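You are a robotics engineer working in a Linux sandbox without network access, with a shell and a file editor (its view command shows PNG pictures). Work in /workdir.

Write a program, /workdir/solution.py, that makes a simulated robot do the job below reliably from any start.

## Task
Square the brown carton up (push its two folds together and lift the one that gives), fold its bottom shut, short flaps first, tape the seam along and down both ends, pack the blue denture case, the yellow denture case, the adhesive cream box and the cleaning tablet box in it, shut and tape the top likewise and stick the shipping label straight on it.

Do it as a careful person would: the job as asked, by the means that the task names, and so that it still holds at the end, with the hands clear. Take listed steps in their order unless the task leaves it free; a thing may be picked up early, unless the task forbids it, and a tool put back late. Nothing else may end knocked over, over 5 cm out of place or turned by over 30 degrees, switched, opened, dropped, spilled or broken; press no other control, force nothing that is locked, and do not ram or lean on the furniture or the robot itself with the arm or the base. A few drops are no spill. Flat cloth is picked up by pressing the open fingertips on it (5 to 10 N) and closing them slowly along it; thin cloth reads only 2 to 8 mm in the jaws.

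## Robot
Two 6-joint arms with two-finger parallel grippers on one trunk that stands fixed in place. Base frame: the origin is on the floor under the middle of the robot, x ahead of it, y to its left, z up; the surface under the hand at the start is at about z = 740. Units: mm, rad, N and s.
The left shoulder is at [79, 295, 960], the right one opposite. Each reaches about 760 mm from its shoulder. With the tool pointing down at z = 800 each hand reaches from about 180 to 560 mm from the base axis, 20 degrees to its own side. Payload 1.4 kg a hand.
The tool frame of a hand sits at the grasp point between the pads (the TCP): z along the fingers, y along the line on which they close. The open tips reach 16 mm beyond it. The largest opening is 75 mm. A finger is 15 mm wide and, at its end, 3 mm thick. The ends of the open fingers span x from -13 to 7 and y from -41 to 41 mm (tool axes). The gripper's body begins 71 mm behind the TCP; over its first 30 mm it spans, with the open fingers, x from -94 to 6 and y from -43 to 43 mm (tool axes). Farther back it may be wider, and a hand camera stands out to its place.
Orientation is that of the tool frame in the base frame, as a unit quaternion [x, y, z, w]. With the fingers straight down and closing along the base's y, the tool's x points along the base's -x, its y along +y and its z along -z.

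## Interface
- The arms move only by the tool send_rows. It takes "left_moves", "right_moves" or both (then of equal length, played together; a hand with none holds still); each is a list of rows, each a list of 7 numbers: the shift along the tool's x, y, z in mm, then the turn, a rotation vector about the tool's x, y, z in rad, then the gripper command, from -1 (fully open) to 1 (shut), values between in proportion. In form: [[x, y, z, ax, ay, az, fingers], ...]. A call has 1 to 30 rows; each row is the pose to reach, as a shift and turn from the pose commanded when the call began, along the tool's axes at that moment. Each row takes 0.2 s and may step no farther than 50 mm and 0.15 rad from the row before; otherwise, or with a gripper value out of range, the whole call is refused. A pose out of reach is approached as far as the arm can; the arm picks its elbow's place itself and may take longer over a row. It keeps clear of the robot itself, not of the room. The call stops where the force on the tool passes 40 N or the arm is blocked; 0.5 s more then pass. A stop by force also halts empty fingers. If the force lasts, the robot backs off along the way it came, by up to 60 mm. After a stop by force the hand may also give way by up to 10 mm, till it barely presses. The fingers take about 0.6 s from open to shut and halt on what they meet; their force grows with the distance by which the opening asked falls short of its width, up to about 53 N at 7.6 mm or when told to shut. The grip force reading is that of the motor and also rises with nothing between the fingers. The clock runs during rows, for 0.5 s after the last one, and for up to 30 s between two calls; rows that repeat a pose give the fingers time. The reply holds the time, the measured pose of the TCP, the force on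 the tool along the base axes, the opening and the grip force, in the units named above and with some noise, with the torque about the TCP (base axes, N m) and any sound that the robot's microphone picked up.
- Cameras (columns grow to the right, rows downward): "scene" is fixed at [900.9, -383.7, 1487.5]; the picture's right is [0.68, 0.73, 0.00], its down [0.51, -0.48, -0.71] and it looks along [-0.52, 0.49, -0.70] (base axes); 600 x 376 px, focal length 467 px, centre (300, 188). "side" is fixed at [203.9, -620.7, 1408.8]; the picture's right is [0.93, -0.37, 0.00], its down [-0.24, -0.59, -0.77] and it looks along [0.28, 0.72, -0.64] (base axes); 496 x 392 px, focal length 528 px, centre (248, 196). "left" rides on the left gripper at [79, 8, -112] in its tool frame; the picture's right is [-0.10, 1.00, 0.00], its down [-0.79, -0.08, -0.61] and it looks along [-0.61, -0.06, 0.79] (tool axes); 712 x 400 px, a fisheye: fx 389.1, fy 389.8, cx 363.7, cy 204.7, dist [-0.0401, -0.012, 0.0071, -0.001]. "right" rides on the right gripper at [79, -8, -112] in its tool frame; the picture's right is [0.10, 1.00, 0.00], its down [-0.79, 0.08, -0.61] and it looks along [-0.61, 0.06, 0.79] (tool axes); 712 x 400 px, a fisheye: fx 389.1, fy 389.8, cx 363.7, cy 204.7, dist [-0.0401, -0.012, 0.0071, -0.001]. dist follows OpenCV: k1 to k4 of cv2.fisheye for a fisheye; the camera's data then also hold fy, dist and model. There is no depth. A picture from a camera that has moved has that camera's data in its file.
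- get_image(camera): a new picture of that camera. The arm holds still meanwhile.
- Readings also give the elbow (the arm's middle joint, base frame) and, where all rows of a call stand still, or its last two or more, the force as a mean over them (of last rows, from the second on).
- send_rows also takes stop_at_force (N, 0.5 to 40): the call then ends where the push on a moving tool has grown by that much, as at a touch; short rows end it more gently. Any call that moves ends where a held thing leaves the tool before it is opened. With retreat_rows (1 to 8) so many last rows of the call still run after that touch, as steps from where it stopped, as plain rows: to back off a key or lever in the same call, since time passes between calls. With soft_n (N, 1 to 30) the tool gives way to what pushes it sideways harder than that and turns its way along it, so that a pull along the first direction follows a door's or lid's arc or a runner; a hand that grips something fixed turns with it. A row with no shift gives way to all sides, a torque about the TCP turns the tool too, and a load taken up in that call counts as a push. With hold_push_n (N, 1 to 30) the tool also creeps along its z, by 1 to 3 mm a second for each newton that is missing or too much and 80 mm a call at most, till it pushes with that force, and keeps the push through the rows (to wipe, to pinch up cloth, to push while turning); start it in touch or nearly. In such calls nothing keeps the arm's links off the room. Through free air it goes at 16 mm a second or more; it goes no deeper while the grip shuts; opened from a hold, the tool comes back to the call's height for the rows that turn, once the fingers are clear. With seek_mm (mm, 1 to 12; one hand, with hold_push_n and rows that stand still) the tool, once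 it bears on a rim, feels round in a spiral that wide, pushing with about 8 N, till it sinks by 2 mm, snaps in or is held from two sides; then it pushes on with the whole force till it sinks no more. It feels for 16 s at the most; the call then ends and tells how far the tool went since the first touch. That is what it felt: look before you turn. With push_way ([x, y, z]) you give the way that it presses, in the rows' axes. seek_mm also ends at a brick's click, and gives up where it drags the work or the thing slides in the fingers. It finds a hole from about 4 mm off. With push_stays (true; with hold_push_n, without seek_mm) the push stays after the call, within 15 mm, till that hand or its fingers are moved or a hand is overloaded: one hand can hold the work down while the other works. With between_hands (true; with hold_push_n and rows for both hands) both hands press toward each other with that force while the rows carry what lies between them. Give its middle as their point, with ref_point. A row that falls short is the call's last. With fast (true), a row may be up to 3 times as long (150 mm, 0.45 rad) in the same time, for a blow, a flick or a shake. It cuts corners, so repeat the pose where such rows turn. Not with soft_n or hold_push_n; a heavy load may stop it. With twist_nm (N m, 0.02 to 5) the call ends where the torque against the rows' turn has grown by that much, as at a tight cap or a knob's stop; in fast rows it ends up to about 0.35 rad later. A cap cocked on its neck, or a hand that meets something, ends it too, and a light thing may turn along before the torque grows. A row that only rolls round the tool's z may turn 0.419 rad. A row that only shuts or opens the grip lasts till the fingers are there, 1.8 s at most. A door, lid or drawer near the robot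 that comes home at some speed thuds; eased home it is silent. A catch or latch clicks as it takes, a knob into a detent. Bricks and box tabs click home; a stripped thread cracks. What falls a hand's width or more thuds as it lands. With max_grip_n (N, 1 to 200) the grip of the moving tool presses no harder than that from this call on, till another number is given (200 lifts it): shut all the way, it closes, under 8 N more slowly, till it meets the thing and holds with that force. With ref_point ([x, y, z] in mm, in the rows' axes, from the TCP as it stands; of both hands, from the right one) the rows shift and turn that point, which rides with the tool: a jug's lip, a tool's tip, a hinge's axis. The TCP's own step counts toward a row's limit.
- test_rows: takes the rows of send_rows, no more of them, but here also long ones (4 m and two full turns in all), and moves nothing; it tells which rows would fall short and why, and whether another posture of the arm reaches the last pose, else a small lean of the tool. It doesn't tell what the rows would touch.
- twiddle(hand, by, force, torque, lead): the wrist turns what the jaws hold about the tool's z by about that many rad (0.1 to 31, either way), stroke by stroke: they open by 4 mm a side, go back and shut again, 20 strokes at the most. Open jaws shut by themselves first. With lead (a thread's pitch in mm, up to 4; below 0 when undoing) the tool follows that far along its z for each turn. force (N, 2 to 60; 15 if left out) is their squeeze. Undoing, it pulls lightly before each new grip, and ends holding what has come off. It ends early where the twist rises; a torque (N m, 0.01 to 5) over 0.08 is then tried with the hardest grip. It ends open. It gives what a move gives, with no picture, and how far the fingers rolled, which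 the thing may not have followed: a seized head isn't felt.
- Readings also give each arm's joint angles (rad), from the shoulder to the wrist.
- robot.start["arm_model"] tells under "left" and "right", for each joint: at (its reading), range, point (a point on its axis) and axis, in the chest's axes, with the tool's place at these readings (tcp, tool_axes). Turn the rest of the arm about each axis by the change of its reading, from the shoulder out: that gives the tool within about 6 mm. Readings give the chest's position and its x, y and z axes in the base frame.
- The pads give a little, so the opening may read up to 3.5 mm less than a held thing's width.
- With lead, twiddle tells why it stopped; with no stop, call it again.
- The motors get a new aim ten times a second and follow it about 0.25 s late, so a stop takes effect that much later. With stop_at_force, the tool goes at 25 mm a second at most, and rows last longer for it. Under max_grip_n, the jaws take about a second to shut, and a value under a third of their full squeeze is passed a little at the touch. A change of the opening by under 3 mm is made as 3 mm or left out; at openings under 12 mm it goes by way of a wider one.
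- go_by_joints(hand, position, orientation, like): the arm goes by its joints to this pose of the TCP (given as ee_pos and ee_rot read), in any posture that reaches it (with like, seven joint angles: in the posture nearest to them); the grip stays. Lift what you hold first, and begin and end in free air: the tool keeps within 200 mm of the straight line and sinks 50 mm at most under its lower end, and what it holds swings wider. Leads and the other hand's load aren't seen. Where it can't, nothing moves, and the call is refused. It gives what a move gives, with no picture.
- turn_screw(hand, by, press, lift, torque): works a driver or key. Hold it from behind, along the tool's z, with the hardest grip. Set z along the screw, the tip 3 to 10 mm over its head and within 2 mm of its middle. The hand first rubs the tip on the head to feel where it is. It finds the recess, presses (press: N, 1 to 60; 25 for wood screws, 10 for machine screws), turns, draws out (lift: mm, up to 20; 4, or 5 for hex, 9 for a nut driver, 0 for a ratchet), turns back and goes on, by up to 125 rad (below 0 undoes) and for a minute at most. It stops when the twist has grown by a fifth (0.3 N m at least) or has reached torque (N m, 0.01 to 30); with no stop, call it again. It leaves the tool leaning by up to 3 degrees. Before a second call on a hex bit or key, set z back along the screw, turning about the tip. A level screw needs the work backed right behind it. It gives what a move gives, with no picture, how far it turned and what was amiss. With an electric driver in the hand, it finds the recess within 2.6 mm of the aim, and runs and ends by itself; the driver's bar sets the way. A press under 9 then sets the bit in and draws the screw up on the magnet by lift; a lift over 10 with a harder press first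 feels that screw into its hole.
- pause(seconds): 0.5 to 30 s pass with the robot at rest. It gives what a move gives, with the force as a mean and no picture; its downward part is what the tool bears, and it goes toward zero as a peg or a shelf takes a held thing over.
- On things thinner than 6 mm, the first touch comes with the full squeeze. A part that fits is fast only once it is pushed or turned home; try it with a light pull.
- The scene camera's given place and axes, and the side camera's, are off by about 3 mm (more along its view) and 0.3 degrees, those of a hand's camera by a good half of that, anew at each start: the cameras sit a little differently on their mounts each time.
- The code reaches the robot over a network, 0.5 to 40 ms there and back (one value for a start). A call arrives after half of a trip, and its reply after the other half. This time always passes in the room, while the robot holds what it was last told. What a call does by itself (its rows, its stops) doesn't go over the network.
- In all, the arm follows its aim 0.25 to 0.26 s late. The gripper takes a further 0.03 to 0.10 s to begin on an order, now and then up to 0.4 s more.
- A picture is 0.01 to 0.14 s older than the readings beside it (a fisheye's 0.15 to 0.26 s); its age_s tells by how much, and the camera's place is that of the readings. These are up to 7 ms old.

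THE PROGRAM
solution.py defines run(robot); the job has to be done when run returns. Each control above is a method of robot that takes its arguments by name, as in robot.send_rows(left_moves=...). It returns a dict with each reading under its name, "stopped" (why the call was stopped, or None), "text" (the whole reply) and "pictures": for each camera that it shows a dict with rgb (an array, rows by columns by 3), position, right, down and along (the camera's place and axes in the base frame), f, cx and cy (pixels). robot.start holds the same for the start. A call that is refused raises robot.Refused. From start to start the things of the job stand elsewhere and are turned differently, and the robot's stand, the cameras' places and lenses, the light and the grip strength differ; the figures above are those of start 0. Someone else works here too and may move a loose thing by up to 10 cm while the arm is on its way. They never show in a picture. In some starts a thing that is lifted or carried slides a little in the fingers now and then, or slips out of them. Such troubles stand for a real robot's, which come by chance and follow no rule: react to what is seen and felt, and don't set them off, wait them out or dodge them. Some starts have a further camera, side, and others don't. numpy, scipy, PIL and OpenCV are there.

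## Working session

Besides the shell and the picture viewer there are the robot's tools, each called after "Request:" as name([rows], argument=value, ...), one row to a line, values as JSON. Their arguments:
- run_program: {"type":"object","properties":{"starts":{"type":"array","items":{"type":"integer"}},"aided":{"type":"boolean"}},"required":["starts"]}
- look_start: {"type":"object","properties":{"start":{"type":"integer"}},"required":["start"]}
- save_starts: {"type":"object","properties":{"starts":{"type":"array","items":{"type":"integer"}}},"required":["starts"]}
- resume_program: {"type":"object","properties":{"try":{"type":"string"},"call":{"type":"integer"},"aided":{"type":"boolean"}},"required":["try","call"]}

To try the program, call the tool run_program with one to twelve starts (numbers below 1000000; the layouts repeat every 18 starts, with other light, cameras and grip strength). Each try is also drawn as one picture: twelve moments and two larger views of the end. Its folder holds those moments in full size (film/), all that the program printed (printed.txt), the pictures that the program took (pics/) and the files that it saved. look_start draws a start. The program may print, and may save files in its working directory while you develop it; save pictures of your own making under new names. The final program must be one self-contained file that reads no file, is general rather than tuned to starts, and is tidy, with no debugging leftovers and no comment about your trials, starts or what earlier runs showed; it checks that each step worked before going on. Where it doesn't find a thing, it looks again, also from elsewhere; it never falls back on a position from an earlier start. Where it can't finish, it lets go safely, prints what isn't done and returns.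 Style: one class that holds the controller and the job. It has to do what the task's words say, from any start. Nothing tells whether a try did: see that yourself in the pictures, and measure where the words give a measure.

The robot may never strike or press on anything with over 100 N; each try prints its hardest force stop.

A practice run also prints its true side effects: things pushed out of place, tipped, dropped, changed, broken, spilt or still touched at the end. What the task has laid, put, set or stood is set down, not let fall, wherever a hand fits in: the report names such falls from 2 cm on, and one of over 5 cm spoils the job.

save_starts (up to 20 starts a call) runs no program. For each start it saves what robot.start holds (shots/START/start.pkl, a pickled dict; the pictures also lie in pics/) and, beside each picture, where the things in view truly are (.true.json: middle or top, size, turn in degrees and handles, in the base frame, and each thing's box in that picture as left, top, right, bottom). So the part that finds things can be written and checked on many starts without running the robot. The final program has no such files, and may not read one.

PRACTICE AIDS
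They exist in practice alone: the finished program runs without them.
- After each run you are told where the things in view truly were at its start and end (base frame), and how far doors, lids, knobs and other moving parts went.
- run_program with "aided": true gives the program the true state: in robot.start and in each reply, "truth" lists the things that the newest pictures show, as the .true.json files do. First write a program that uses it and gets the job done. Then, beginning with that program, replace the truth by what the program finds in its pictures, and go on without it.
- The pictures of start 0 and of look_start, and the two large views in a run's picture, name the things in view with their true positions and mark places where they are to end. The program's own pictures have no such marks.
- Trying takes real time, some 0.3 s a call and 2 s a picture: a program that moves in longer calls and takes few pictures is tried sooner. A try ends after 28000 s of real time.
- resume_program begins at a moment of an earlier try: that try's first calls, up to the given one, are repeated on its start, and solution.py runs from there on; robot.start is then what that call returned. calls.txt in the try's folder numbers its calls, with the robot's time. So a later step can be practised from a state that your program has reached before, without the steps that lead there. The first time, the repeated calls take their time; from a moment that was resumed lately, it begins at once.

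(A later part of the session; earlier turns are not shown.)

```bash
cd /workdir && cat f/40_square.py f/50_close.py
```

```text
    # Squaring

    def plan_squaring(self, flat):
        """Where the fingertips take the two folds, how the hands lean, to where the carton is slid while flat, and how far when half open."""
        room, first = self.room("carton"), 90 + self.shear
        usual = np.clip((flat[0] - self.on_top(0, -114)) @ flat[1][:, 1], 70 * (first == 2), 110)

        def score(along, ahead, yaw, slide, *leans):
            place, gaps = within(flat, level(ahead, 10, yaw, 0)), []
            for hand, lean in zip(HANDS, (leans[:2], leans[2:])):
                path = joined(at_fold(flat, hand, along, lean, first, out=12), at_fold(place, hand, along, lean, vec(first, 60, 138), slide * vec(0, 1, 1)))
                gaps.append(self.gaps(self.spheres(hand, path, FOLD_JAWS[hand]), room, table=TABLE - 30).min(-1))
            tube = within(place, (vec(0, 70 - slide * vec(0, 1), 74), EYE))
            upright, slid = (outline(row(tube, [k]), vec(118, 97, 74)) for k in (0, 1))
            hoisting = tube[0][:, 1, 0] - 118 * tube[1][:, 0, 0, 0] - 268
            return least(*gaps, 12) + least(clearance(upright, TRUNK[:1]), clearance(slid, room) - 10, 8) + least(hoisting, 0) * 0.6 \
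                + least(clearance(outline(shifted(place, 20 * EZ), vec(118, 165, 0), 9), room), 0) / 2 \
                - (abs(vec(along, ahead, yaw, slide, *leans) - (0, 0, 0, usual, 10, -30, 20, 20)) @ (0.12, 0.25, 0.5, 0.15, 0.2, 0.6, 0.2, 0.6))[:, 0]

        shifts = np.array([(0, 60), (-20, 20)]) * (first < 20)
        (along, ahead, yaw, slide, *leans), best = search(score, (-38, 20), *shifts, (0, 200), (3, 35), (-34, -22), (3, 40), (14, 24), rounds=14)
        say("squaring", vec(along, ahead, yaw, slide, *leans), best)  #DEV
        return along, within(flat, level(ahead, 10, yaw, 0)), slide, dict(zip(HANDS, (leans[:2], leans[2:])))

    def square(self):
        """Pushes the folds together, lifts the right one, and takes it well past square, as the card springs back.
        If that fold doesn't give, it is taken higher the next time, and if it slips off, lower."""
        def lie():
            return *self.at["carton"][0][:2], heading(-self.at["carton"][1][:, 2]), 90 + self.shear

        for _ in range(3):
            flat = flat_under(*lie())
            along, place, slide, leans = self.plan_squaring(flat)
            self.travel_both({hand: at_fold(flat, hand, along, leans[hand], lie()[3], out=25, up=50) for hand in HANDS}, 0)
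            views = self.look()
            if self.spot_carton(views) and apart(flat, flat_under(*lie())) < 20:
                break
        # The left fingertips stand a little off their fold, and the right ones slide the carton up to them.
        flats = {hand: within(flat_under(*self.fit("carton", flat_panels, lie(), (12, 12, 0, 0), [view])[0]), (10 * EY, EYE)) for hand, view in zip(HANDS, views)}
        first, raised = 90 + self.shear, {}
        say("own", *((flats[hand][0] - flat[0])[:2] for hand in HANDS))  #DEV

        def hands(*state, up=0, only=HANDS, **out):
            return {hand: at_fold(flats[hand], hand, along, leans[hand], *state, up=up + raised.get(hand, 0), **out) for hand in only}

        def squeeze(angle, force):
            self.press("left", place[1] @ vec(0, -0.95 * force, -1), FOLD_SPOT["left"])
            self.press("right", place[1] @ vec(0, force, -force * np.tan(rad(angle / 3))), FOLD_SPOT["right"])
            sent = self.move(10, **hands(angle))
            gap = size(np.subtract(*(self.point(hand, FOLD_SPOT[hand]) for hand in HANDS)))
            self.show("%d %d N gap %.1f" % (angle, force, gap), "lr", place)  #DEV
            return gap if sent else 0

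        def opened():
            _, across, up = np.subtract(*(self.point(hand, FOLD_SPOT[hand]) for hand in HANDS)) @ place[1]
            return heading(vec(across - 190, -up))

        touching = {hand: tool_at(within(flats[hand], (vec(along, 180 * SIDE[hand] - 10, 0), EYE))[0], pose[1], vec(7, 3 * SIDE[hand], 16))
                    for hand, pose in hands(only=HANDS[:1 + (first == 2)]).items()}
        self.follow(25, **{hand: shifted(pose, times(vec(25, 18), EZ)) for hand, pose in touching.items()})
        self.move(4, **touching)
        for hand in touching:
            self.press(hand, -4 * EZ)
        self.move(**touching)
        raised.update({hand: np.clip(self.pose(hand)[0][2] - pose[0][2], -1, 3) for hand, pose in touching.items()})
        say("raised", *raised.values(), *(self.pose(hand)[0] - touching[hand][0] for hand in touching))  #DEV
        raised["right"] = raised["right"] + self.higher if first == 2 else -5
        self.relax("right")
        self.move(right=joined(shifted(self.goal["right"], 20 * EZ), hands(first, out=35, up=12)["right"]))
        self.opening["right"] = FOLD_JAWS["right"]
        self.follow(6, **hands(first, out=vec(22, 13, -3), only=["right"]))
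        squeeze(first, min(8, 1 / sin(first)))
        flats.update(left=place, right=place)
        if first < 20:
            width = squeeze(first, 10)
            for angle, force in (14, 10), (18, 15), (21, 17), (24, 20), (27, 23), (28, 26), (28, 29):
                gap = squeeze(angle, force)
                if gap < max(width - 0.3 - force / 4.3, 310):
                    break
                self.correct("right")
            self.higher += 1.5 if force > 20 else -1.5 * (gap < 300)
        self.rub["right"] = np.zeros(3)
        for angle, force in (25, 15), (32, 11.5), (40, 8.5), (50, 6), (60, 3.5):
            if angle > min(opened() + 3, max(first, 59)) and not 255 < squeeze(angle, force) < 335 - angle / 2.5:
                self.relax(*HANDS)
                self.move(**hands(angle, out=vec(10, 30), up=vec(10, 50)))
                self.maybe = [(lying(place, rest), rest - 90) for rest in (20, 60)]
                return
        self.relax("left")
        raised["left"] += 10
        raised["right"] -= 5 * (first == 2)
        self.press("right", 2 * place[1][:, 1], FOLD_SPOT["right"])
        self.follow(20, **hands(np.clip(opened() - 3, 60, 75), vec(0, 0, slide), out=vec(4, 0, 0)))
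        self.show("slid", "lr", place)  #DEV
        self.follow(25, **hands(vec(75, 90, 100), slide))
        self.show("upright", "lr", place)  #DEV
        self.press("right", place[1] @ vec(0, 2, -6), FOLD_SPOT["right"])
        self.settle("right", rounds=1)
        self.move(**hands(100, slide, out=vec(20, 70), up=vec(50, 200), only=["left"]))
        self.press("right", place[1] @ vec(0, 2, -4), FOLD_SPOT["right"])
        self.move(10, **hands(vec(110, 120, 130, 138), slide, up=3, only=["right"]))
        self.call("pause", seconds=12)
        self.show("over", "r", place)  #DEV
        self.relax("right")
        self.move(10, **hands(vec(135, 120, 105, 90, 85), slide, up=vec(10, 10, 10, 10, 60), only=["right"]))
        place = within(place, (-slide * EY, EYE))
        self.shear, self.maybe = 0, [(lying(place, rest), rest - 90) for rest in (10, 50)]
        self.put_carton(lying(place, 90))

    def square_up(self):
        self.insist(self.square, lambda: self.shear > -9, "the carton doesn't come square", 5)

    def plan_hoisting(self):
        """The hand, and its path, that takes the lying carton by its uppermost bottom flap and stands it on its other end."""
        carton, room, plans = self.at["carton"], self.room("carton"), []
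        tilt, drawn, lift = np.array([(0, 0, 0), (15, 0, 0), (30, 0.1, 6), (44, 0.55, 15), (57, 1, 15), (68, 1, 6), (79, 1, 3), (90, 1, 1)]).T
        edge = vec(0, -73.5, -118)

        def paths(side, bend, slant, along, last, ahead):
            pivot = within(carton, (edge + times(drawn * (191.5 - ahead), EZ), EYE))[0] + times(lift, EZ)
            tube = tool_at(pivot, carton[1] @ turn(EX, -tilt), edge)
            grips = flap_grip(tube, 90, tilt - np.clip(tilt + 0.65 * bend - 4, bend, last), slant, along, 48, side)
            entering = flap_grip(carton, 90, self.upper[1], slant, along, 45)[0], grips[1][..., :1, :, :]
            return tube, joined(withdrawn(entering, vec(60, 0)), grips, withdrawn(row(grips, [-1]), 70))

        for hand, side in itertools.product(HANDS, (-1, 1)):
            def score(bend, slant, along, last, ahead):
                tube, path = paths(side, bend, slant, along, last, ahead)
                entering, sides = self.spheres(hand, row(path, [0, 1]), 75), [flap(carton, facing, 0) for facing in (0, 180)]
                return least(self.gaps(self.spheres(hand, path, 20), room).min(-1), clearance(entering, room + sides) + 8, 30,
                             clearance(outline(row(tube, slice(2, None)), vec(97, 72, 118)), room) + 18, self.on_bench(outline(row(tube, [-1]), vec(97, 72, 118), 2)) + 15) \
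                    - (bend / 3 + abs(slant) / 10 + abs(along) / 6 + abs(last - 86 - 0.65 * bend) / 4 + abs(ahead) / 15)[:, 0]

            way, best = search(score, (15, 52), (-55, 55), (-40, 40), (85, 115), (-40, 60), crowd=48)
            plans.append((best, hand, *paths(side, *way)))
            say("hoist", hand, side, way, best) if best > -20 else 0  #DEV
        return max(plans, key=lambda plan: plan[0])[1:]

    def hoist(self):
        self.square_up()
        hand, tube, path = self.plan_hoisting()
        self.make_way(hand, path, outline(tube, vec(97, 72, 118)))
        self.travel(hand, row(path, 0), 75)
        self.follow(20, **{hand: row(path, 1)})
        self.show("in", hand[0])  #DEV
        self.opening[hand] = 0
        self.move(6, **{hand: row(path, [2, 2, 2])})
        self.check_grip(hand)
        for k in range(3, 10):
            self.show("hoist", hand[0])  #DEV
            self.move(12, **{hand: row(path, k)})
            self.correct(hand)
        self.show("hoist", hand[0])  #DEV
        self.relax(hand)
        self.jaws(hand, 36)
        self.move(**{hand: row(path, -1)})
        self.maybe = [(self.at["carton"], self.shear)]
        self.put_carton(within(row(tube, -1), (np.zeros(3), turn(EZ, 180))), np.zeros(4))

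    def stand_up(self):
        self.insist(self.hoist, lambda: self.at["carton"][1][2, 2] > 0.9, "the carton doesn't stand on its end")

    # Folding

    def carton_room(self, x, y, yaw):
        """How much room the standing carton has on its way to that place."""
        *pose, half = body(self.at["carton"], 118)
        way = between(pose, level(x, y, yaw, pose[0][2]), vec(0.3, 0.65, 1))
        return least(box_room(way, half, self.room("carton")), self.on_bench(outline(row(way, [-1]), half, 2)) + 30)

    def set_carton(self, target):
        """One hand takes the standing carton by a long flap and sets it there."""
        share, lift, out = np.array([(0, 0, 110), (0, 0, 52), (0, 4, 52), (0.33, 4, 52), (0.67, 4, 52), (1, 4, 52), (1, 0, 52), (1, 0, 115)]).T
        way, room, plans = shifted(between(self.at["carton"], target, share), times(lift, EZ)), self.room("carton"), []
        for hand, facing, side in itertools.product(HANDS, FACINGS[1::2], (-1, 1)):
            def gripping(slant, along):
                return flap_grip(way, facing, self.upper[facing // 90], slant, along, out, side)

            def score(slant, along):
                spheres = self.spheres(hand, gripping(slant, along), 45)
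                return least(self.gaps(spheres, room).min(-1), clearance(spheres, map(flap, [way] * 2, FACINGS[::2], self.upper[::2])) + 10, 25) \
                    - (abs(slant) / 8 + abs(along) / 4)[:, 0]

            grip, best = search(score, (-60, 60), (-50, 50), crowd=24, rounds=4)
            plans.append((best, hand, gripping(*grip)))
        best, hand, path = max(plans, key=lambda plan: plan[0])
        say("set", placing(target), hand, best)  #DEV
        self.make_way(hand, path, outline(way, vec(97, 72, 118)))
        self.travel(hand, row(path, 0), 45)
        self.follow(20, **{hand: row(path, 1)})
        self.jaws(hand, 0)
        self.check_grip(hand)
        self.show("gripped", hand[0])  #DEV
        self.move(10, **{hand: row(path, slice(2, 7))})
        self.settle(hand)
        self.show("set", hand[0])  #DEV
        self.jaws(hand, 30)
        self.move(**{hand: row(path, -1)})
        self.put_carton(target)

    def bring_carton(self, target):
        self.insist(lambda: self.set_carton(target), lambda: apart(self.at["carton"], target) < 25, "the carton doesn't get to its place")

    def spread_long_flaps(self):
        """Bends both long flaps outward, so that they are out of the short ones' way."""
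        carton, first = self.at["carton"], dict(zip(HANDS, self.upper[1::2]))
        room = self.room("carton") + self.things["carton"][1::2]

        def gripping(hand, slant, along, side):
            return flap_grip(carton, 90 * SIDE[hand], vec(first[hand], first[hand], -42, SPREAD, SPREAD), slant, along, vec(105, 52, 52, 52, 110), side)

        def arm(hand, *way):
            spheres = self.spheres(hand, gripping(hand, *way), 36)
            return spheres, least(self.gaps(spheres, room), 20).min(-1) - np.abs(vec(*way)).sum((-1, -2)) / 40

        ways = self.plan_pair(arm, (-50, 50), (-50, 50), (-1, 1))

        def hands(k):
            return {hand: row(gripping(hand, *way), k) for hand, way in ways.items()}

        self.travel_both(hands(0), 45)
        self.settle(*HANDS, rounds=1)
        self.move(8, **hands(1))
        self.opening.update(left=0, right=0)
        self.move(**hands([1] * 4))
        self.check_grip(*HANDS)
        self.move(**hands(2))
        self.show("spread", "lr", carton)  #DEV
        self.relax(*HANDS)
        self.move(**hands(3))
        self.opening.update(left=30, right=30)
        self.move(**hands([3, 3, 3, 3, 4]))
        self.put_carton(carton, (self.upper[0], SPREAD, self.upper[2], SPREAD))

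    def open_wide(self):
        self.insist(self.spread_long_flaps, lambda: self.upper[1::2].max() < -6, "the long flaps don't stay out")

    def fold_short_flaps(self):
        """A hand to each flap, so that their pushes cancel. They go well past level, as the card springs back."""
        self.bring_carton(self.taping_place())
        self.open_wide()
        carton, room, facing = self.at["carton"], self.room("carton") + self.things["carton"][2::2], {"left": 0, "right": 180}
        folding, out = np.r_[-20, -32, np.linspace(-20, 121, 13)], np.r_[92, 62, np.linspace(53, 47, 13)]

        def pushing(hand, x, y, roll, dx, dy):
            share = np.linspace(0, 1, 15)
            return tool_at(on_flap(carton, facing[hand], folding, 0, out), leaning(x + share * dx + (out - 60).clip(0) / 3, y + share * dy, roll))

        def arm(hand, *way):
            spheres = self.spheres(hand, pushing(hand, *way))
            gaps = least(self.gaps(spheres, room), self.slant_gaps(spheres, *(flap(carton, end, folding.clip(-5)) for end in (0, 180))), 18)
            return spheres, gaps.min(-1) - (np.hypot(*way[:2]) / 5 + np.hypot(*way[3:]) / 30)[:, 0]

        ways = self.plan_pair(arm, (-40, 60), (-60, 60), (-180, 180), (-30, 30), (-30, 30))

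        def hands(k):
            return {hand: row(pushing(hand, *way), k) for hand, way in ways.items()}

        self.travel_both(hands(0), 0)
        self.follow(25, **hands([0, 1]))
        for k, angle in enumerate(folding[2:], 2):
            for hand in HANDS:
                self.press(hand, -np.clip(angle / 3, 0, 4.5) * flap(carton, facing[hand], angle)[1][:, 0])
            if not self.follow(20, **hands(k)):
                break
        self.call("pause", seconds=8)
        self.show("short %d" % folding[k], "lr", carton)  #DEV
        self.relax(*HANDS)
        self.move(20, **hands([*range(k, min(k, 5), -1), 0]))
        self.put_carton(carton, np.where((1, 0, 1, 0), 0.6 * max(angle, 0), self.upper))

    def fold_long_flaps(self, target):
        """The right hand sets the carton to the target by its right flap and rolls that over the short flaps, which the left keeps down.
        Then the left hand folds the other flap."""
        carton, room, (_, last, _, spread) = self.at["carton"], self.room("carton"), self.upper
        rolled, folding = np.linspace(spread, 60, 4), np.linspace(last - 20, 97, 12)
        yielding = np.interp(folding, (-5, 15, 35), (60, 52, 43))

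        def spanning(sideways, lean, across):
            return within(target, tool_at(vec(0, across, np.full(4, 42)), turn(EX, sideways) @ turn(EY, lean) @ frame(-EZ, EX)))

        def pushing(along, x, y, roll, dx, dy):
            share = np.linspace(0, 1, 12)
            return tool_at(on_flap(target, 90, folding, along, 54), leaning(x + share * dx, y + share * dy, roll))

        def first(slant, where, *span):
            free = joined(flap_grip(carton, -90, spread, slant, where, vec(100, 52)), flap_grip(target, -90, 44, slant, where, vec(52, 115)))
            right, left = self.spheres("right", flap_grip(target, -90, rolled, slant, where), 4), self.spheres("left", spanning(*span), 75)
            return least(self.gaps(self.spheres("right", free, 45), room).min(-1), self.gaps(right, room, [left]).min(-1), 20,
                         box_gap(right, body(target)).min((-1, -2)) + 12, self.gaps(left, room).min(-1),
                         self.gaps(left, [flap(target, 90, last), flap(target, -90, rolled)]).min(-1) + 5) \
                - (abs(where / 20) + abs(span[1] / 3) + abs(span[2] / 20))[:, 0]

        def second(*way):
            left, right = self.spheres("left", pushing(*way)), self.spheres("right", rolling(yielding), 4)
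            gaps = least(self.gaps(left, room, [right]), self.slant_gaps(left, flap(target, 90, folding.clip(last - 5))), 18)
            return gaps.min(-1) - (abs(way[0]) / 10 + np.hypot(*way[1:3]) / 6 + np.hypot(*way[4:]) / 30)[:, 0]

        def rolling(angle, out=52, place=target):
            return flap_grip(place, -90, angle, slant, where, out)

        (slant, where, *span), best = search(first, (20, 75), (-75, -20), (-45, 10), (-4, 4), (0, 40))
        say("long", vec(slant, where, *span), best)  #DEV
        way, best = search(second, (-70, 0), (-40, 60), (-60, 60), (-180, 180), (-30, 30), (-30, 30))
        say("second", way, best)  #DEV
        holding, path = row(spanning(*span), 0), pushing(*way)
        self.make_way("right", joined(rolling(spread, 100, carton), rolling(spread)))
        self.travel("right", rolling(spread, 100, carton), 45)
        self.follow(20, right=rolling(spread, 52, carton))
        self.jaws("right", 0)
        self.check_grip("right")
        self.show("gripped", "r", carton)  #DEV
        self.move(10, right=joined(shifted(self.goal["right"], 3 * EZ), shifted(rolling(spread), 3 * EZ), rolling(spread)))
        self.settle("right")
        self.show("set", "r", target)  #DEV
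        self.put_carton(target)
        if spread < 15:
            self.travel("left", withdrawn(holding, 125), 75)
            self.follow(25, left=withdrawn(holding, 25))
            self.follow(10, left=holding)
            self.settle("left", rounds=1)
            self.show("shorts", "l", target)  #DEV
            self.follow(16, left=holding, right=rolling(rolled[1:]))
            self.show("roll", "lr", target)  #DEV
            self.relax("left")
            self.move(left=withdrawn(holding, 125))
        self.put_carton(target, (80, last, 80, 60))
        self.travel("left", shifted(row(path, 0), 20 * target[1][:, 1]), 0)
        self.settle("left", rounds=1)
        self.show("outside", "lr", target)  #DEV
        for k, angle in enumerate(folding):
            force = np.clip((angle - last) / 2, 0, 6) * flap(target, 90, angle)[1][:, 0]
            self.press("left", -force)
            self.press("right", force * (1, 1, 0))
            self.move(20, left=row(path, k), right=rolling(yielding[k]))
            self.correct("left")
            self.show("push %d" % angle, "lr", target)  #DEV
        self.relax("right")
        self.jaws("right", 25)
        self.move(right=rolling(vec(40, 25), 115))
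        self.show("both", "lr", target)  #DEV
        self.relax("left")
        self.move(left=joined(row(path, [10, 8, 6]), shifted(row(path, 6), 70 * EZ)))
        self.put_carton(target, (80, 52, 80, 32))

    def hold_shut(self):
        """The right hand comes down on the rims of both long flaps."""
        carton = self.at["carton"]
        path = across_seam(carton, 15, vec(11, -4, -32, -20, 0), vec(100, 72, 60, 34, 0), vec(60, 60, 56, 44, 38))
        self.make_way("right", path)
        self.travel("right", row(path, 0), 14)
        for k in range(1, 5):
            self.follow(12, right=row(path, k))
            self.show("down", "r", carton)  #DEV
        self.relax("right")
        self.press("right", -11 * EZ, HEEL)
        self.settle("right", rounds=1)
        self.follow(12, right=row(path, -1))
        self.put_carton(carton, np.full(4, 90))
        self.show("hold", "r", carton)  #DEV

    def lift_off(self):
        """The right hand leaves the seam, straight up from where it is."""
        self.relax("right")
        self.move(right=shifted(self.pose("right"), apply(self.at["carton"][1], vec(0, vec(0, 0, 0, -93), vec(4, 4, 28, 55)))))

    def fold_flaps(self):
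        if self.upper[3] < 15:
            self.insist(self.fold_short_flaps, lambda: self.upper[::2].min() > 50, "the short flaps don't stay folded")
        self.stage("long flaps")  #DEV
        self.station = self.taping_place()
        self.fold_long_flaps(self.station)

    def shut_end(self):
        """Folds the flaps in, the short ones first, and has the right hand hold them all down."""
        def folded():
            return self.upper.min() > 70 or self.upper[1::2].min() > 15 and apart(self.at["carton"], self.station) < 45

        self.insist(self.fold_flaps, folded, "the long flaps don't stay folded")
        self.stage("hold")  #DEV
        self.hold_shut()
        self.seek("carton")
        if self.upper.min() < 70:
            raise RuntimeError("the long flaps don't shut")
```

```bash
cd /workdir && cat f/55_turn.py f/60_gun.py f/85_job.py
```

```text
    # Turning over

    def plan_tumbling(self):
        """The carton's way through a quarter turn forward, and that of the fingertips on its long walls.
        The first turn ends far enough from the left shoulder for the second to begin."""
        (place, axes), room, share = self.at["carton"], self.room("carton"), np.linspace(0, 1, 7)
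        bulk, first = (vec(0, 0, -33.5), EYE, vec(98, 73, 84.5)), wrap(heading(axes[:, 1]) - 90, 180)

        def carrying(x, y, yaw):
            across = turn(EZ, first + share * (yaw - first))
            turned = across @ turn(EY, 90 * share) @ turn(EZ, -first) @ axes
            high = TABLE + abs(turned[..., 2, :]) @ bulk[2] - turned[..., 2, :] @ bulk[0] + 8 * (share % 1 > 0)
            return vec(place[0] + share * (x - place[0]), place[1] + share * (y - place[1]), high), turned, across

        def pinching(path, off, behind, *ways):
            spots = {hand: vec(-behind, SIDE[hand] * (73.5 + off), -5 * axes[2, 2]) for hand in HANDS}
            return {hand: tool_at(path[0] + apply(path[2] @ turn(EY, 90 * share), spots[hand]), path[2] @ turn(EY, aim + sweep * share) @ turn(EX, SIDE[hand] * lean))
                    for hand, (lean, aim, sweep) in zip(HANDS, (ways[:3], ways[3:]))}

        def score(*way):
            path = carrying(*way[:3])
            free, held = (pinching(path, off, *way[3:]) for off in (22 - 8 * share, 0))
            arms = [self.spheres(hand, joined(row(free[hand], [0, 6]), held[hand])) for hand in HANDS]
            box = row(within(path[:2], bulk)[:2], [2, 4, 6])
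            if len(way[0]) == 1: say("   ", *(self.gaps(arm, room).min() for arm in arms), box_room(box, bulk[2], room)[0], self.on_bench(outline(row(box, [-1]), bulk[2], 2))[0])  #DEV
            spare = least(box_room(box, bulk[2], room), self.on_bench(outline(row(box, [-1]), bulk[2], 2)) + 38, 20)
            gaps = vec(self.gaps(arms[0], room, arms[1:]).min(-1), self.gaps(arms[1], room).min(-1), spare)
            cramped = (312 - size(held["left"][0][:, -1, :2] - (60, 300))).clip(0) * axes[2, 2]
            return (least(gaps, 26) / 2 + 2.5 * least(gaps, 7)).sum(-1) - cramped \
                - (abs(vec(*way) - (380, place[1], first, 38, *(47, 0, 75) * 2)) @ (0.07, 0.07, 0.2, 0.5, *(0.1, 0, 0.3) * 2))[:, 0]

        way, best = search(score, (310, 500), (-140, 260), (-20, 45), (26, 38), (30, 47), (85, 200), (28, 80), (30, 47), (85, 160), (68, 80), crowd=160, rounds=14)
        say("pinch", first, way, best); best < 75 and score(*way[:, None, None])  #DEV
        path = carrying(*way[:3])
        return path, lambda off: pinching(path, off, *way[3:])

    def tumble(self):
        """Pinches the carton behind its middle, so that its own weight helps to turn it."""
        path, pinching = self.plan_tumbling()

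        def hands(k, off=0):
            return {hand: row(way, k) for hand, way in pinching(off).items()}

        self.travel_both(hands(0, 22), 0)
        self.follow(15, **hands(0, 12))
        self.settle(*HANDS, rounds=1)
        self.move(4, **hands(0))
        for k in range(7):
            for hand in HANDS:
                self.press(hand, -9 * SIDE[hand] * path[2][k, :, 1])
            self.follow(20, **hands(k))
            self.show("gap %d" % size(self.point("left") - self.point("right")), "lr", (path[0][k], path[2][k]))  #DEV
            if size(self.point("left") - self.point("right")) < 130:
                break
        self.relax(*HANDS)
        self.move(**hands([k] * 3))
        self.move(6, **{hand: shifted(pose, times(vec(0, 25), EZ)) for hand, pose in hands(k, 14).items()})
        self.maybe = [(self.at["carton"], self.shear)]
        self.put_carton(row(path[:2], -1))

    def turn_over(self):
        self.insist(self.tumble, lambda: self.at["carton"][1][2, 2] < -0.9, "the carton doesn't turn over", 6)
        self.lower, self.shear = np.full(4, 90.0), -self.shear
        self.put_carton(within(self.at["carton"], (np.zeros(3), turn(EY, 180))), np.zeros(4))

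    # The tape gun

    def gun_reach(self, gun, *facings):
        """How much room the left hand has to take the gun those ways round."""
        grips = joined(*(withdrawn(within(gun, gun_grip(facing)), vec(0, 70)) for facing in facings))
        return self.gaps(self.spheres("left", grips, 55), self.room("gun"), table=TABLE - 20).min(-1)

    def take_gun(self, facing):
        def plan():
            if self.gun_reach(self.at["gun"], facing) < -18:
                raise RuntimeError("the tape gun is out of reach")
            return "left", 55, withdrawn(within(self.at["gun"], gun_grip(facing)), vec(70, 30, 0))

        for _ in range(4):
            _, path = self.approach("gun", plan)
            self.follow(15, left=row(path, [0, 1]))
            self.move(5, left=row(path, 2))
            self.show("at gun", "l", self.at["gun"])  #DEV
            self.jaws("left", 0)
            self.hold("left", "gun", shifted(inverse(gun_grip(facing)), (self.pose("left")[0] - self.goal["left"][0]) * EZ))
            self.follow(18, left=shifted(row(path, 2), 70 * EZ))
            if self.grips("left"):
                return
            self.hold("left", None)
            self.move(left=row(path, 0))
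            self.seek("gun")
        raise RuntimeError("the tape gun can't be taken")

    def check_gun(self, views):
        """Sees with the hand's own camera how far the gun has slid in the jaws, and with the other's how its roller has swung.
        Tells whether it sits well enough for taping."""
        def seat(slid, sunk, swung):
            return within((vec(slid, 0, sunk), turn(EY, swung)), self.seat["left"])

        def seen(name, *off):
            return shape(name, within(self.pose("left"), seat(*off)))

        if not self.grips("left"):
            raise RuntimeError("the tape gun has left the jaws")
        own, other = ([{**view, "clear": view["clear nearby"]}] for view in views[:2])
        (slid, *_), quality = self.fit("gun", lambda *off: seen("gun", *off), (0, 0, 0), (12, 6, 12), own, [])
        slid *= quality > FAINT
        first = quality  #DEV
        fits = (self.fit("tape", lambda swung: seen("tape", slid, 0, swung), [guess], [span], other, []) for guess, span in ((0, 7), (-19, 12)))
        swung = next((found[0] for found, quality in fits if quality > GLIMPSED), 0)
        if abs(swung) < 6:
            self.hold("left", "gun", seat(slid, 0, swung))
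        g, t = within(self.pose("left"), self.seat["left"]), TRUTH.get("red tape gun")  #DEV
        e0, e1 = ((vec(*t["centre"]) - g[0]) @ g[1], (vec(*t["handles"][0]) - g[0]) @ g[1]) if t else (EX, -EX)  #DEV
        say("  held", self.calls, slid, "q%d" % (100 * first), swung, "true x", e0[0] - 2.4, "roller", e0[2] + (e0[2] - e1[2]) * 142 / (e0[0] - e1[0]))  #DEV
        return abs(swung) < 6

    def ready_gun(self):
        """Lays the gun where the left hand can take it the other way round, as it must for taping."""
        def score(*where):
            gun = within(self.bench, level(*where, SHAPES["gun"][1]))
            laid = spheres_at(gun, GUN_SPHERES)
            return least(self.gun_reach(gun, 1, -1), clearance(laid, self.room("gun")), self.on_bench(spheres_at(gun, GUN_SPHERES[3:])), 15) \
                + ((laid[0] - self.bench[0]) @ self.bench[1][:, 1]).min((-1, -2)) / 10

        if self.gun_home is None or self.gun_reach(self.at["gun"], 1) < -4:
            where, best = search(score, (-110, 80), (150, 340), (-90, -10))
            self.stage("gun rest %s %d" % (where, best))  #DEV
            self.take_gun(-1)
            self.gun_home = self.gun_home or self.at["gun"]
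            self.lay("left", within(self.bench, level(*where, SHAPES["gun"][1])))

    def return_gun(self):
        self.stage("return gun")  #DEV
        self.take_gun(-1)
        self.lay("left", self.gun_home)
        self.seek("gun")
        if apart(self.at["gun"], self.gun_home) > 25:
            raise RuntimeError("the tape gun isn't back in its place")

    def taping_room(self, carton, swing):
        """How much room the gun and the left arm have along the seam."""
        gun, room = gun_on(carton, *np.vstack(list(SEAM.values())).T[:3], swing), self.room("carton")
        return least(self.gaps(self.spheres("left", within(gun, gun_grip(1)), laden=False), room).min(-1), clearance(spheres_at(gun, GUN_SPHERES), room))

    def taping_place(self):
        """A place for the carton, at which the left hand can draw the gun over it and the right hand can hold it."""
        room, high = self.room("carton"), self.at["carton"][0][2]
        taking = all_of(self.spheres("left", joined(*(within(self.at["gun"], gun_grip(facing)) for facing in (1, -1))), 55, False))

        def score(x, y, yaw, swing):
            place = level(x, y, yaw, high)
            holder = self.spheres("right", across_seam(place, vec(15, 15, -15), vec(-30, 92, 14), vec(60, 50, 0), vec(58, 38, 38)), 14)
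            gaps = vec(self.taping_room(place, swing) + 5, self.gaps(holder, room).min(-1) + 12, self.carton_room(x, y, yaw),
                       clearance(taking, [body(place, 100)])).clip(max=35)
            if len(x) == 1: say("   ", gaps[0])  #DEV
            return gaps.min(-1) + gaps.mean(-1) - (np.hypot(x - 390, y - 40) / 20 + abs(yaw - 28) / 5 + abs(holder_skew(place)) / 1.5 + swing)[:, 0]

        where, best = search(score, (300, 500), (-120, 260), (0, 45), (0, 12), crowd=48, rounds=12)
        say("station", where, best); score(*where[:, None, None])  #DEV
        return level(*where[:3], high)

    def tape(self):
        """Draws the gun up the near end, along the seam and down the far end, and tips it there to cut.
        Tells how often the tape was heard to run on each of the three."""
        def gun(*where):
            swings = np.arange(13)
            swing = np.argmax(least(self.taping_room(self.at["carton"], swings[:, None]), 10) - swings / 2)
            self.swing = swing  #DEV
            return self.holding("left", gun_on(self.at["carton"], *where, swing))

        def roll(part):
            self.heard = ""
            for *where, along, up in SEAM[part]:
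                self.press("left", self.at["carton"][1] @ vec(along, 0, up), within(self.seat["left"], (ROLLER, EYE))[0])
                self.follow(12 if along or up else 25, left=gun(*where))
                self.show("tape", "l", self.at["carton"])  #DEV
                if self.behind("left") > 40 or not self.grips("left"):
                    raise RuntimeError("the tape gun doesn't go along the seam")
            sounds.append(self.heard.replace("heard: ", "").replace("rip", "r").replace("snap", "S")); say("swing", self.swing) if self.swing and "end" in part else 0  #DEV
            return self.heard.count("rip")

        def bring():
            for _ in range(4):
                self.travel("left", gun(*SEAM["near end"][0][:3]))
                self.settle(*HANDS, rounds=1)
                views = self.look()
                if self.check_gun(views):
                    return self.spot_carton(views[1:])
                self.stage("REGRIP")  #DEV
                self.lay("left", self.at["gun"])
                self.take_gun(1)
            raise RuntimeError("the tape gun droops in the jaws")

        sounds = []  #DEV
        near = top = 0
        for spare in 2, 1, 0:
            bring()
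            near += roll("near end")
            felt = within(inverse(self.at["carton"]), (self.point("left", self.push["left"][1]), EYE))[0][0] - SEAM["near end"][-1][0]
            self.put_carton(within(self.at["carton"], (np.clip(felt, 0, 12) * EX, EYE)))
            top += roll("near top")
            if top > 1 and near >= spare:
                break
            self.relax("left")
            self.move(left=gun(vec(-40, -40, -135), vec(64, 85, 85), 85))
        else:
            raise RuntimeError("the tape doesn't stick")
        self.lift_off()
        top += roll("top")
        self.move(right=across_seam(self.at["carton"], -15, vec(100, 14), vec(50, 25)))
        self.follow(12, right=across_seam(self.at["carton"], -15, 14, 3))
        self.press("right", -11 * EZ, HEEL)
        self.settle("right", rounds=1)
        self.spot_carton(self.look("right", *self.offset))
        far = roll("far end") + roll("cut")
        self.relax("left")
        self.move(left=gun(vec(114, 150, 150), vec(12, 12, 90), 58))
        self.lift_off()
        say("TAPED", " / ".join(sounds))  #DEV
        return vec(near, top, far)

    def close_end(self):
        """Shuts and tapes the upper end; goes over it again while tape is missing and more still sticks."""
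        laid = 0
        for _ in range(3):
            self.ready_gun()
            self.shut_end()
            self.stage("take gun")  #DEV
            self.take_gun(1)
            self.stage("tape")  #DEV
            more = self.tape()
            laid += more
            self.lay("left", self.at["gun"])
            self.seek("carton")
            if self.upper.min() > 70 and all(laid >= ((2, 10, 2) if more.any() else (1, 7, 1))):
                return self.put_carton(self.at["carton"], np.full(4, 90))
        raise RuntimeError("the tape doesn't hold")

    # The job

    def let_go(self):
        """Puts back what the hands carry, and draws them off what they touch."""
        self.relax(*HANDS)
        for hand in sorted(HANDS, key=lambda hand: not self.held[hand]):
            with contextlib.suppress(RuntimeError, self.robot.Refused):
                self.give_way(hand, 25)
                if self.held[hand] and self.grips(hand):
                    self.lay(hand, self.at[self.held[hand]])
                self.hold(hand, None)
                self.jaws(hand, max(self.opening[hand], 25), max_grip_n=200)
                if clearance(self.standing(hand), self.room()) < 20:
                    self.move(**{hand: shifted(withdrawn(self.goal[hand], vec(30, 70)), times(vec(4, 25), EZ))})

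    def achieve(self, step):
        """Does a step of the job, after a trouble anew from what is seen; gives the first trouble if it can't be done."""
        troubles = []
        while len(troubles) < 4:
            try:
                if any(self.held.values()):
                    raise RuntimeError("a hand isn't free")
                if troubles and "carton" in self.at:
                    self.spot("gun", self.seek("carton"))
                return step()
            except Exception as trouble:
                if type(trouble) is not RuntimeError: import traceback; say("CRASH", traceback.format_exc())  #DEV
                self.stage("TROUBLE " + str(trouble)); self.peek()  #DEV
                troubles.append(trouble)
                self.let_go()
        return troubles[0]

    def work(self):
        steps = {"finding the things": self.get_bearings, "squaring the carton": self.square_up, "laying the tape gun ready": self.ready_gun,
                 "standing the carton on end": self.stand_up,
                 "nothing": lambda: None,  #DEV
                 "shutting and taping its bottom": self.close_end, "turning it over": self.turn_over, "packing it": self.pack,
                 "shutting and taping its top": self.close_end, "sticking the label on": self.stick_label}
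        steps = dict(list(steps.items())[FIRST:LAST])  #DEV
        for k, step in enumerate(steps.values()):
            if trouble := self.achieve(step):
                print(f"Not done, as {trouble}:", ", ".join(list(steps)[k:]))
                self.stage("FAILED " + str(trouble))  #DEV
                break
        if LAST < 11: return self.stage("END")  #DEV
        if self.gun_home and (trouble := self.achieve(self.return_gun)):
            print(f"Not done, as {trouble}: putting the tape gun back")
        self.stage("END")  #DEV
```

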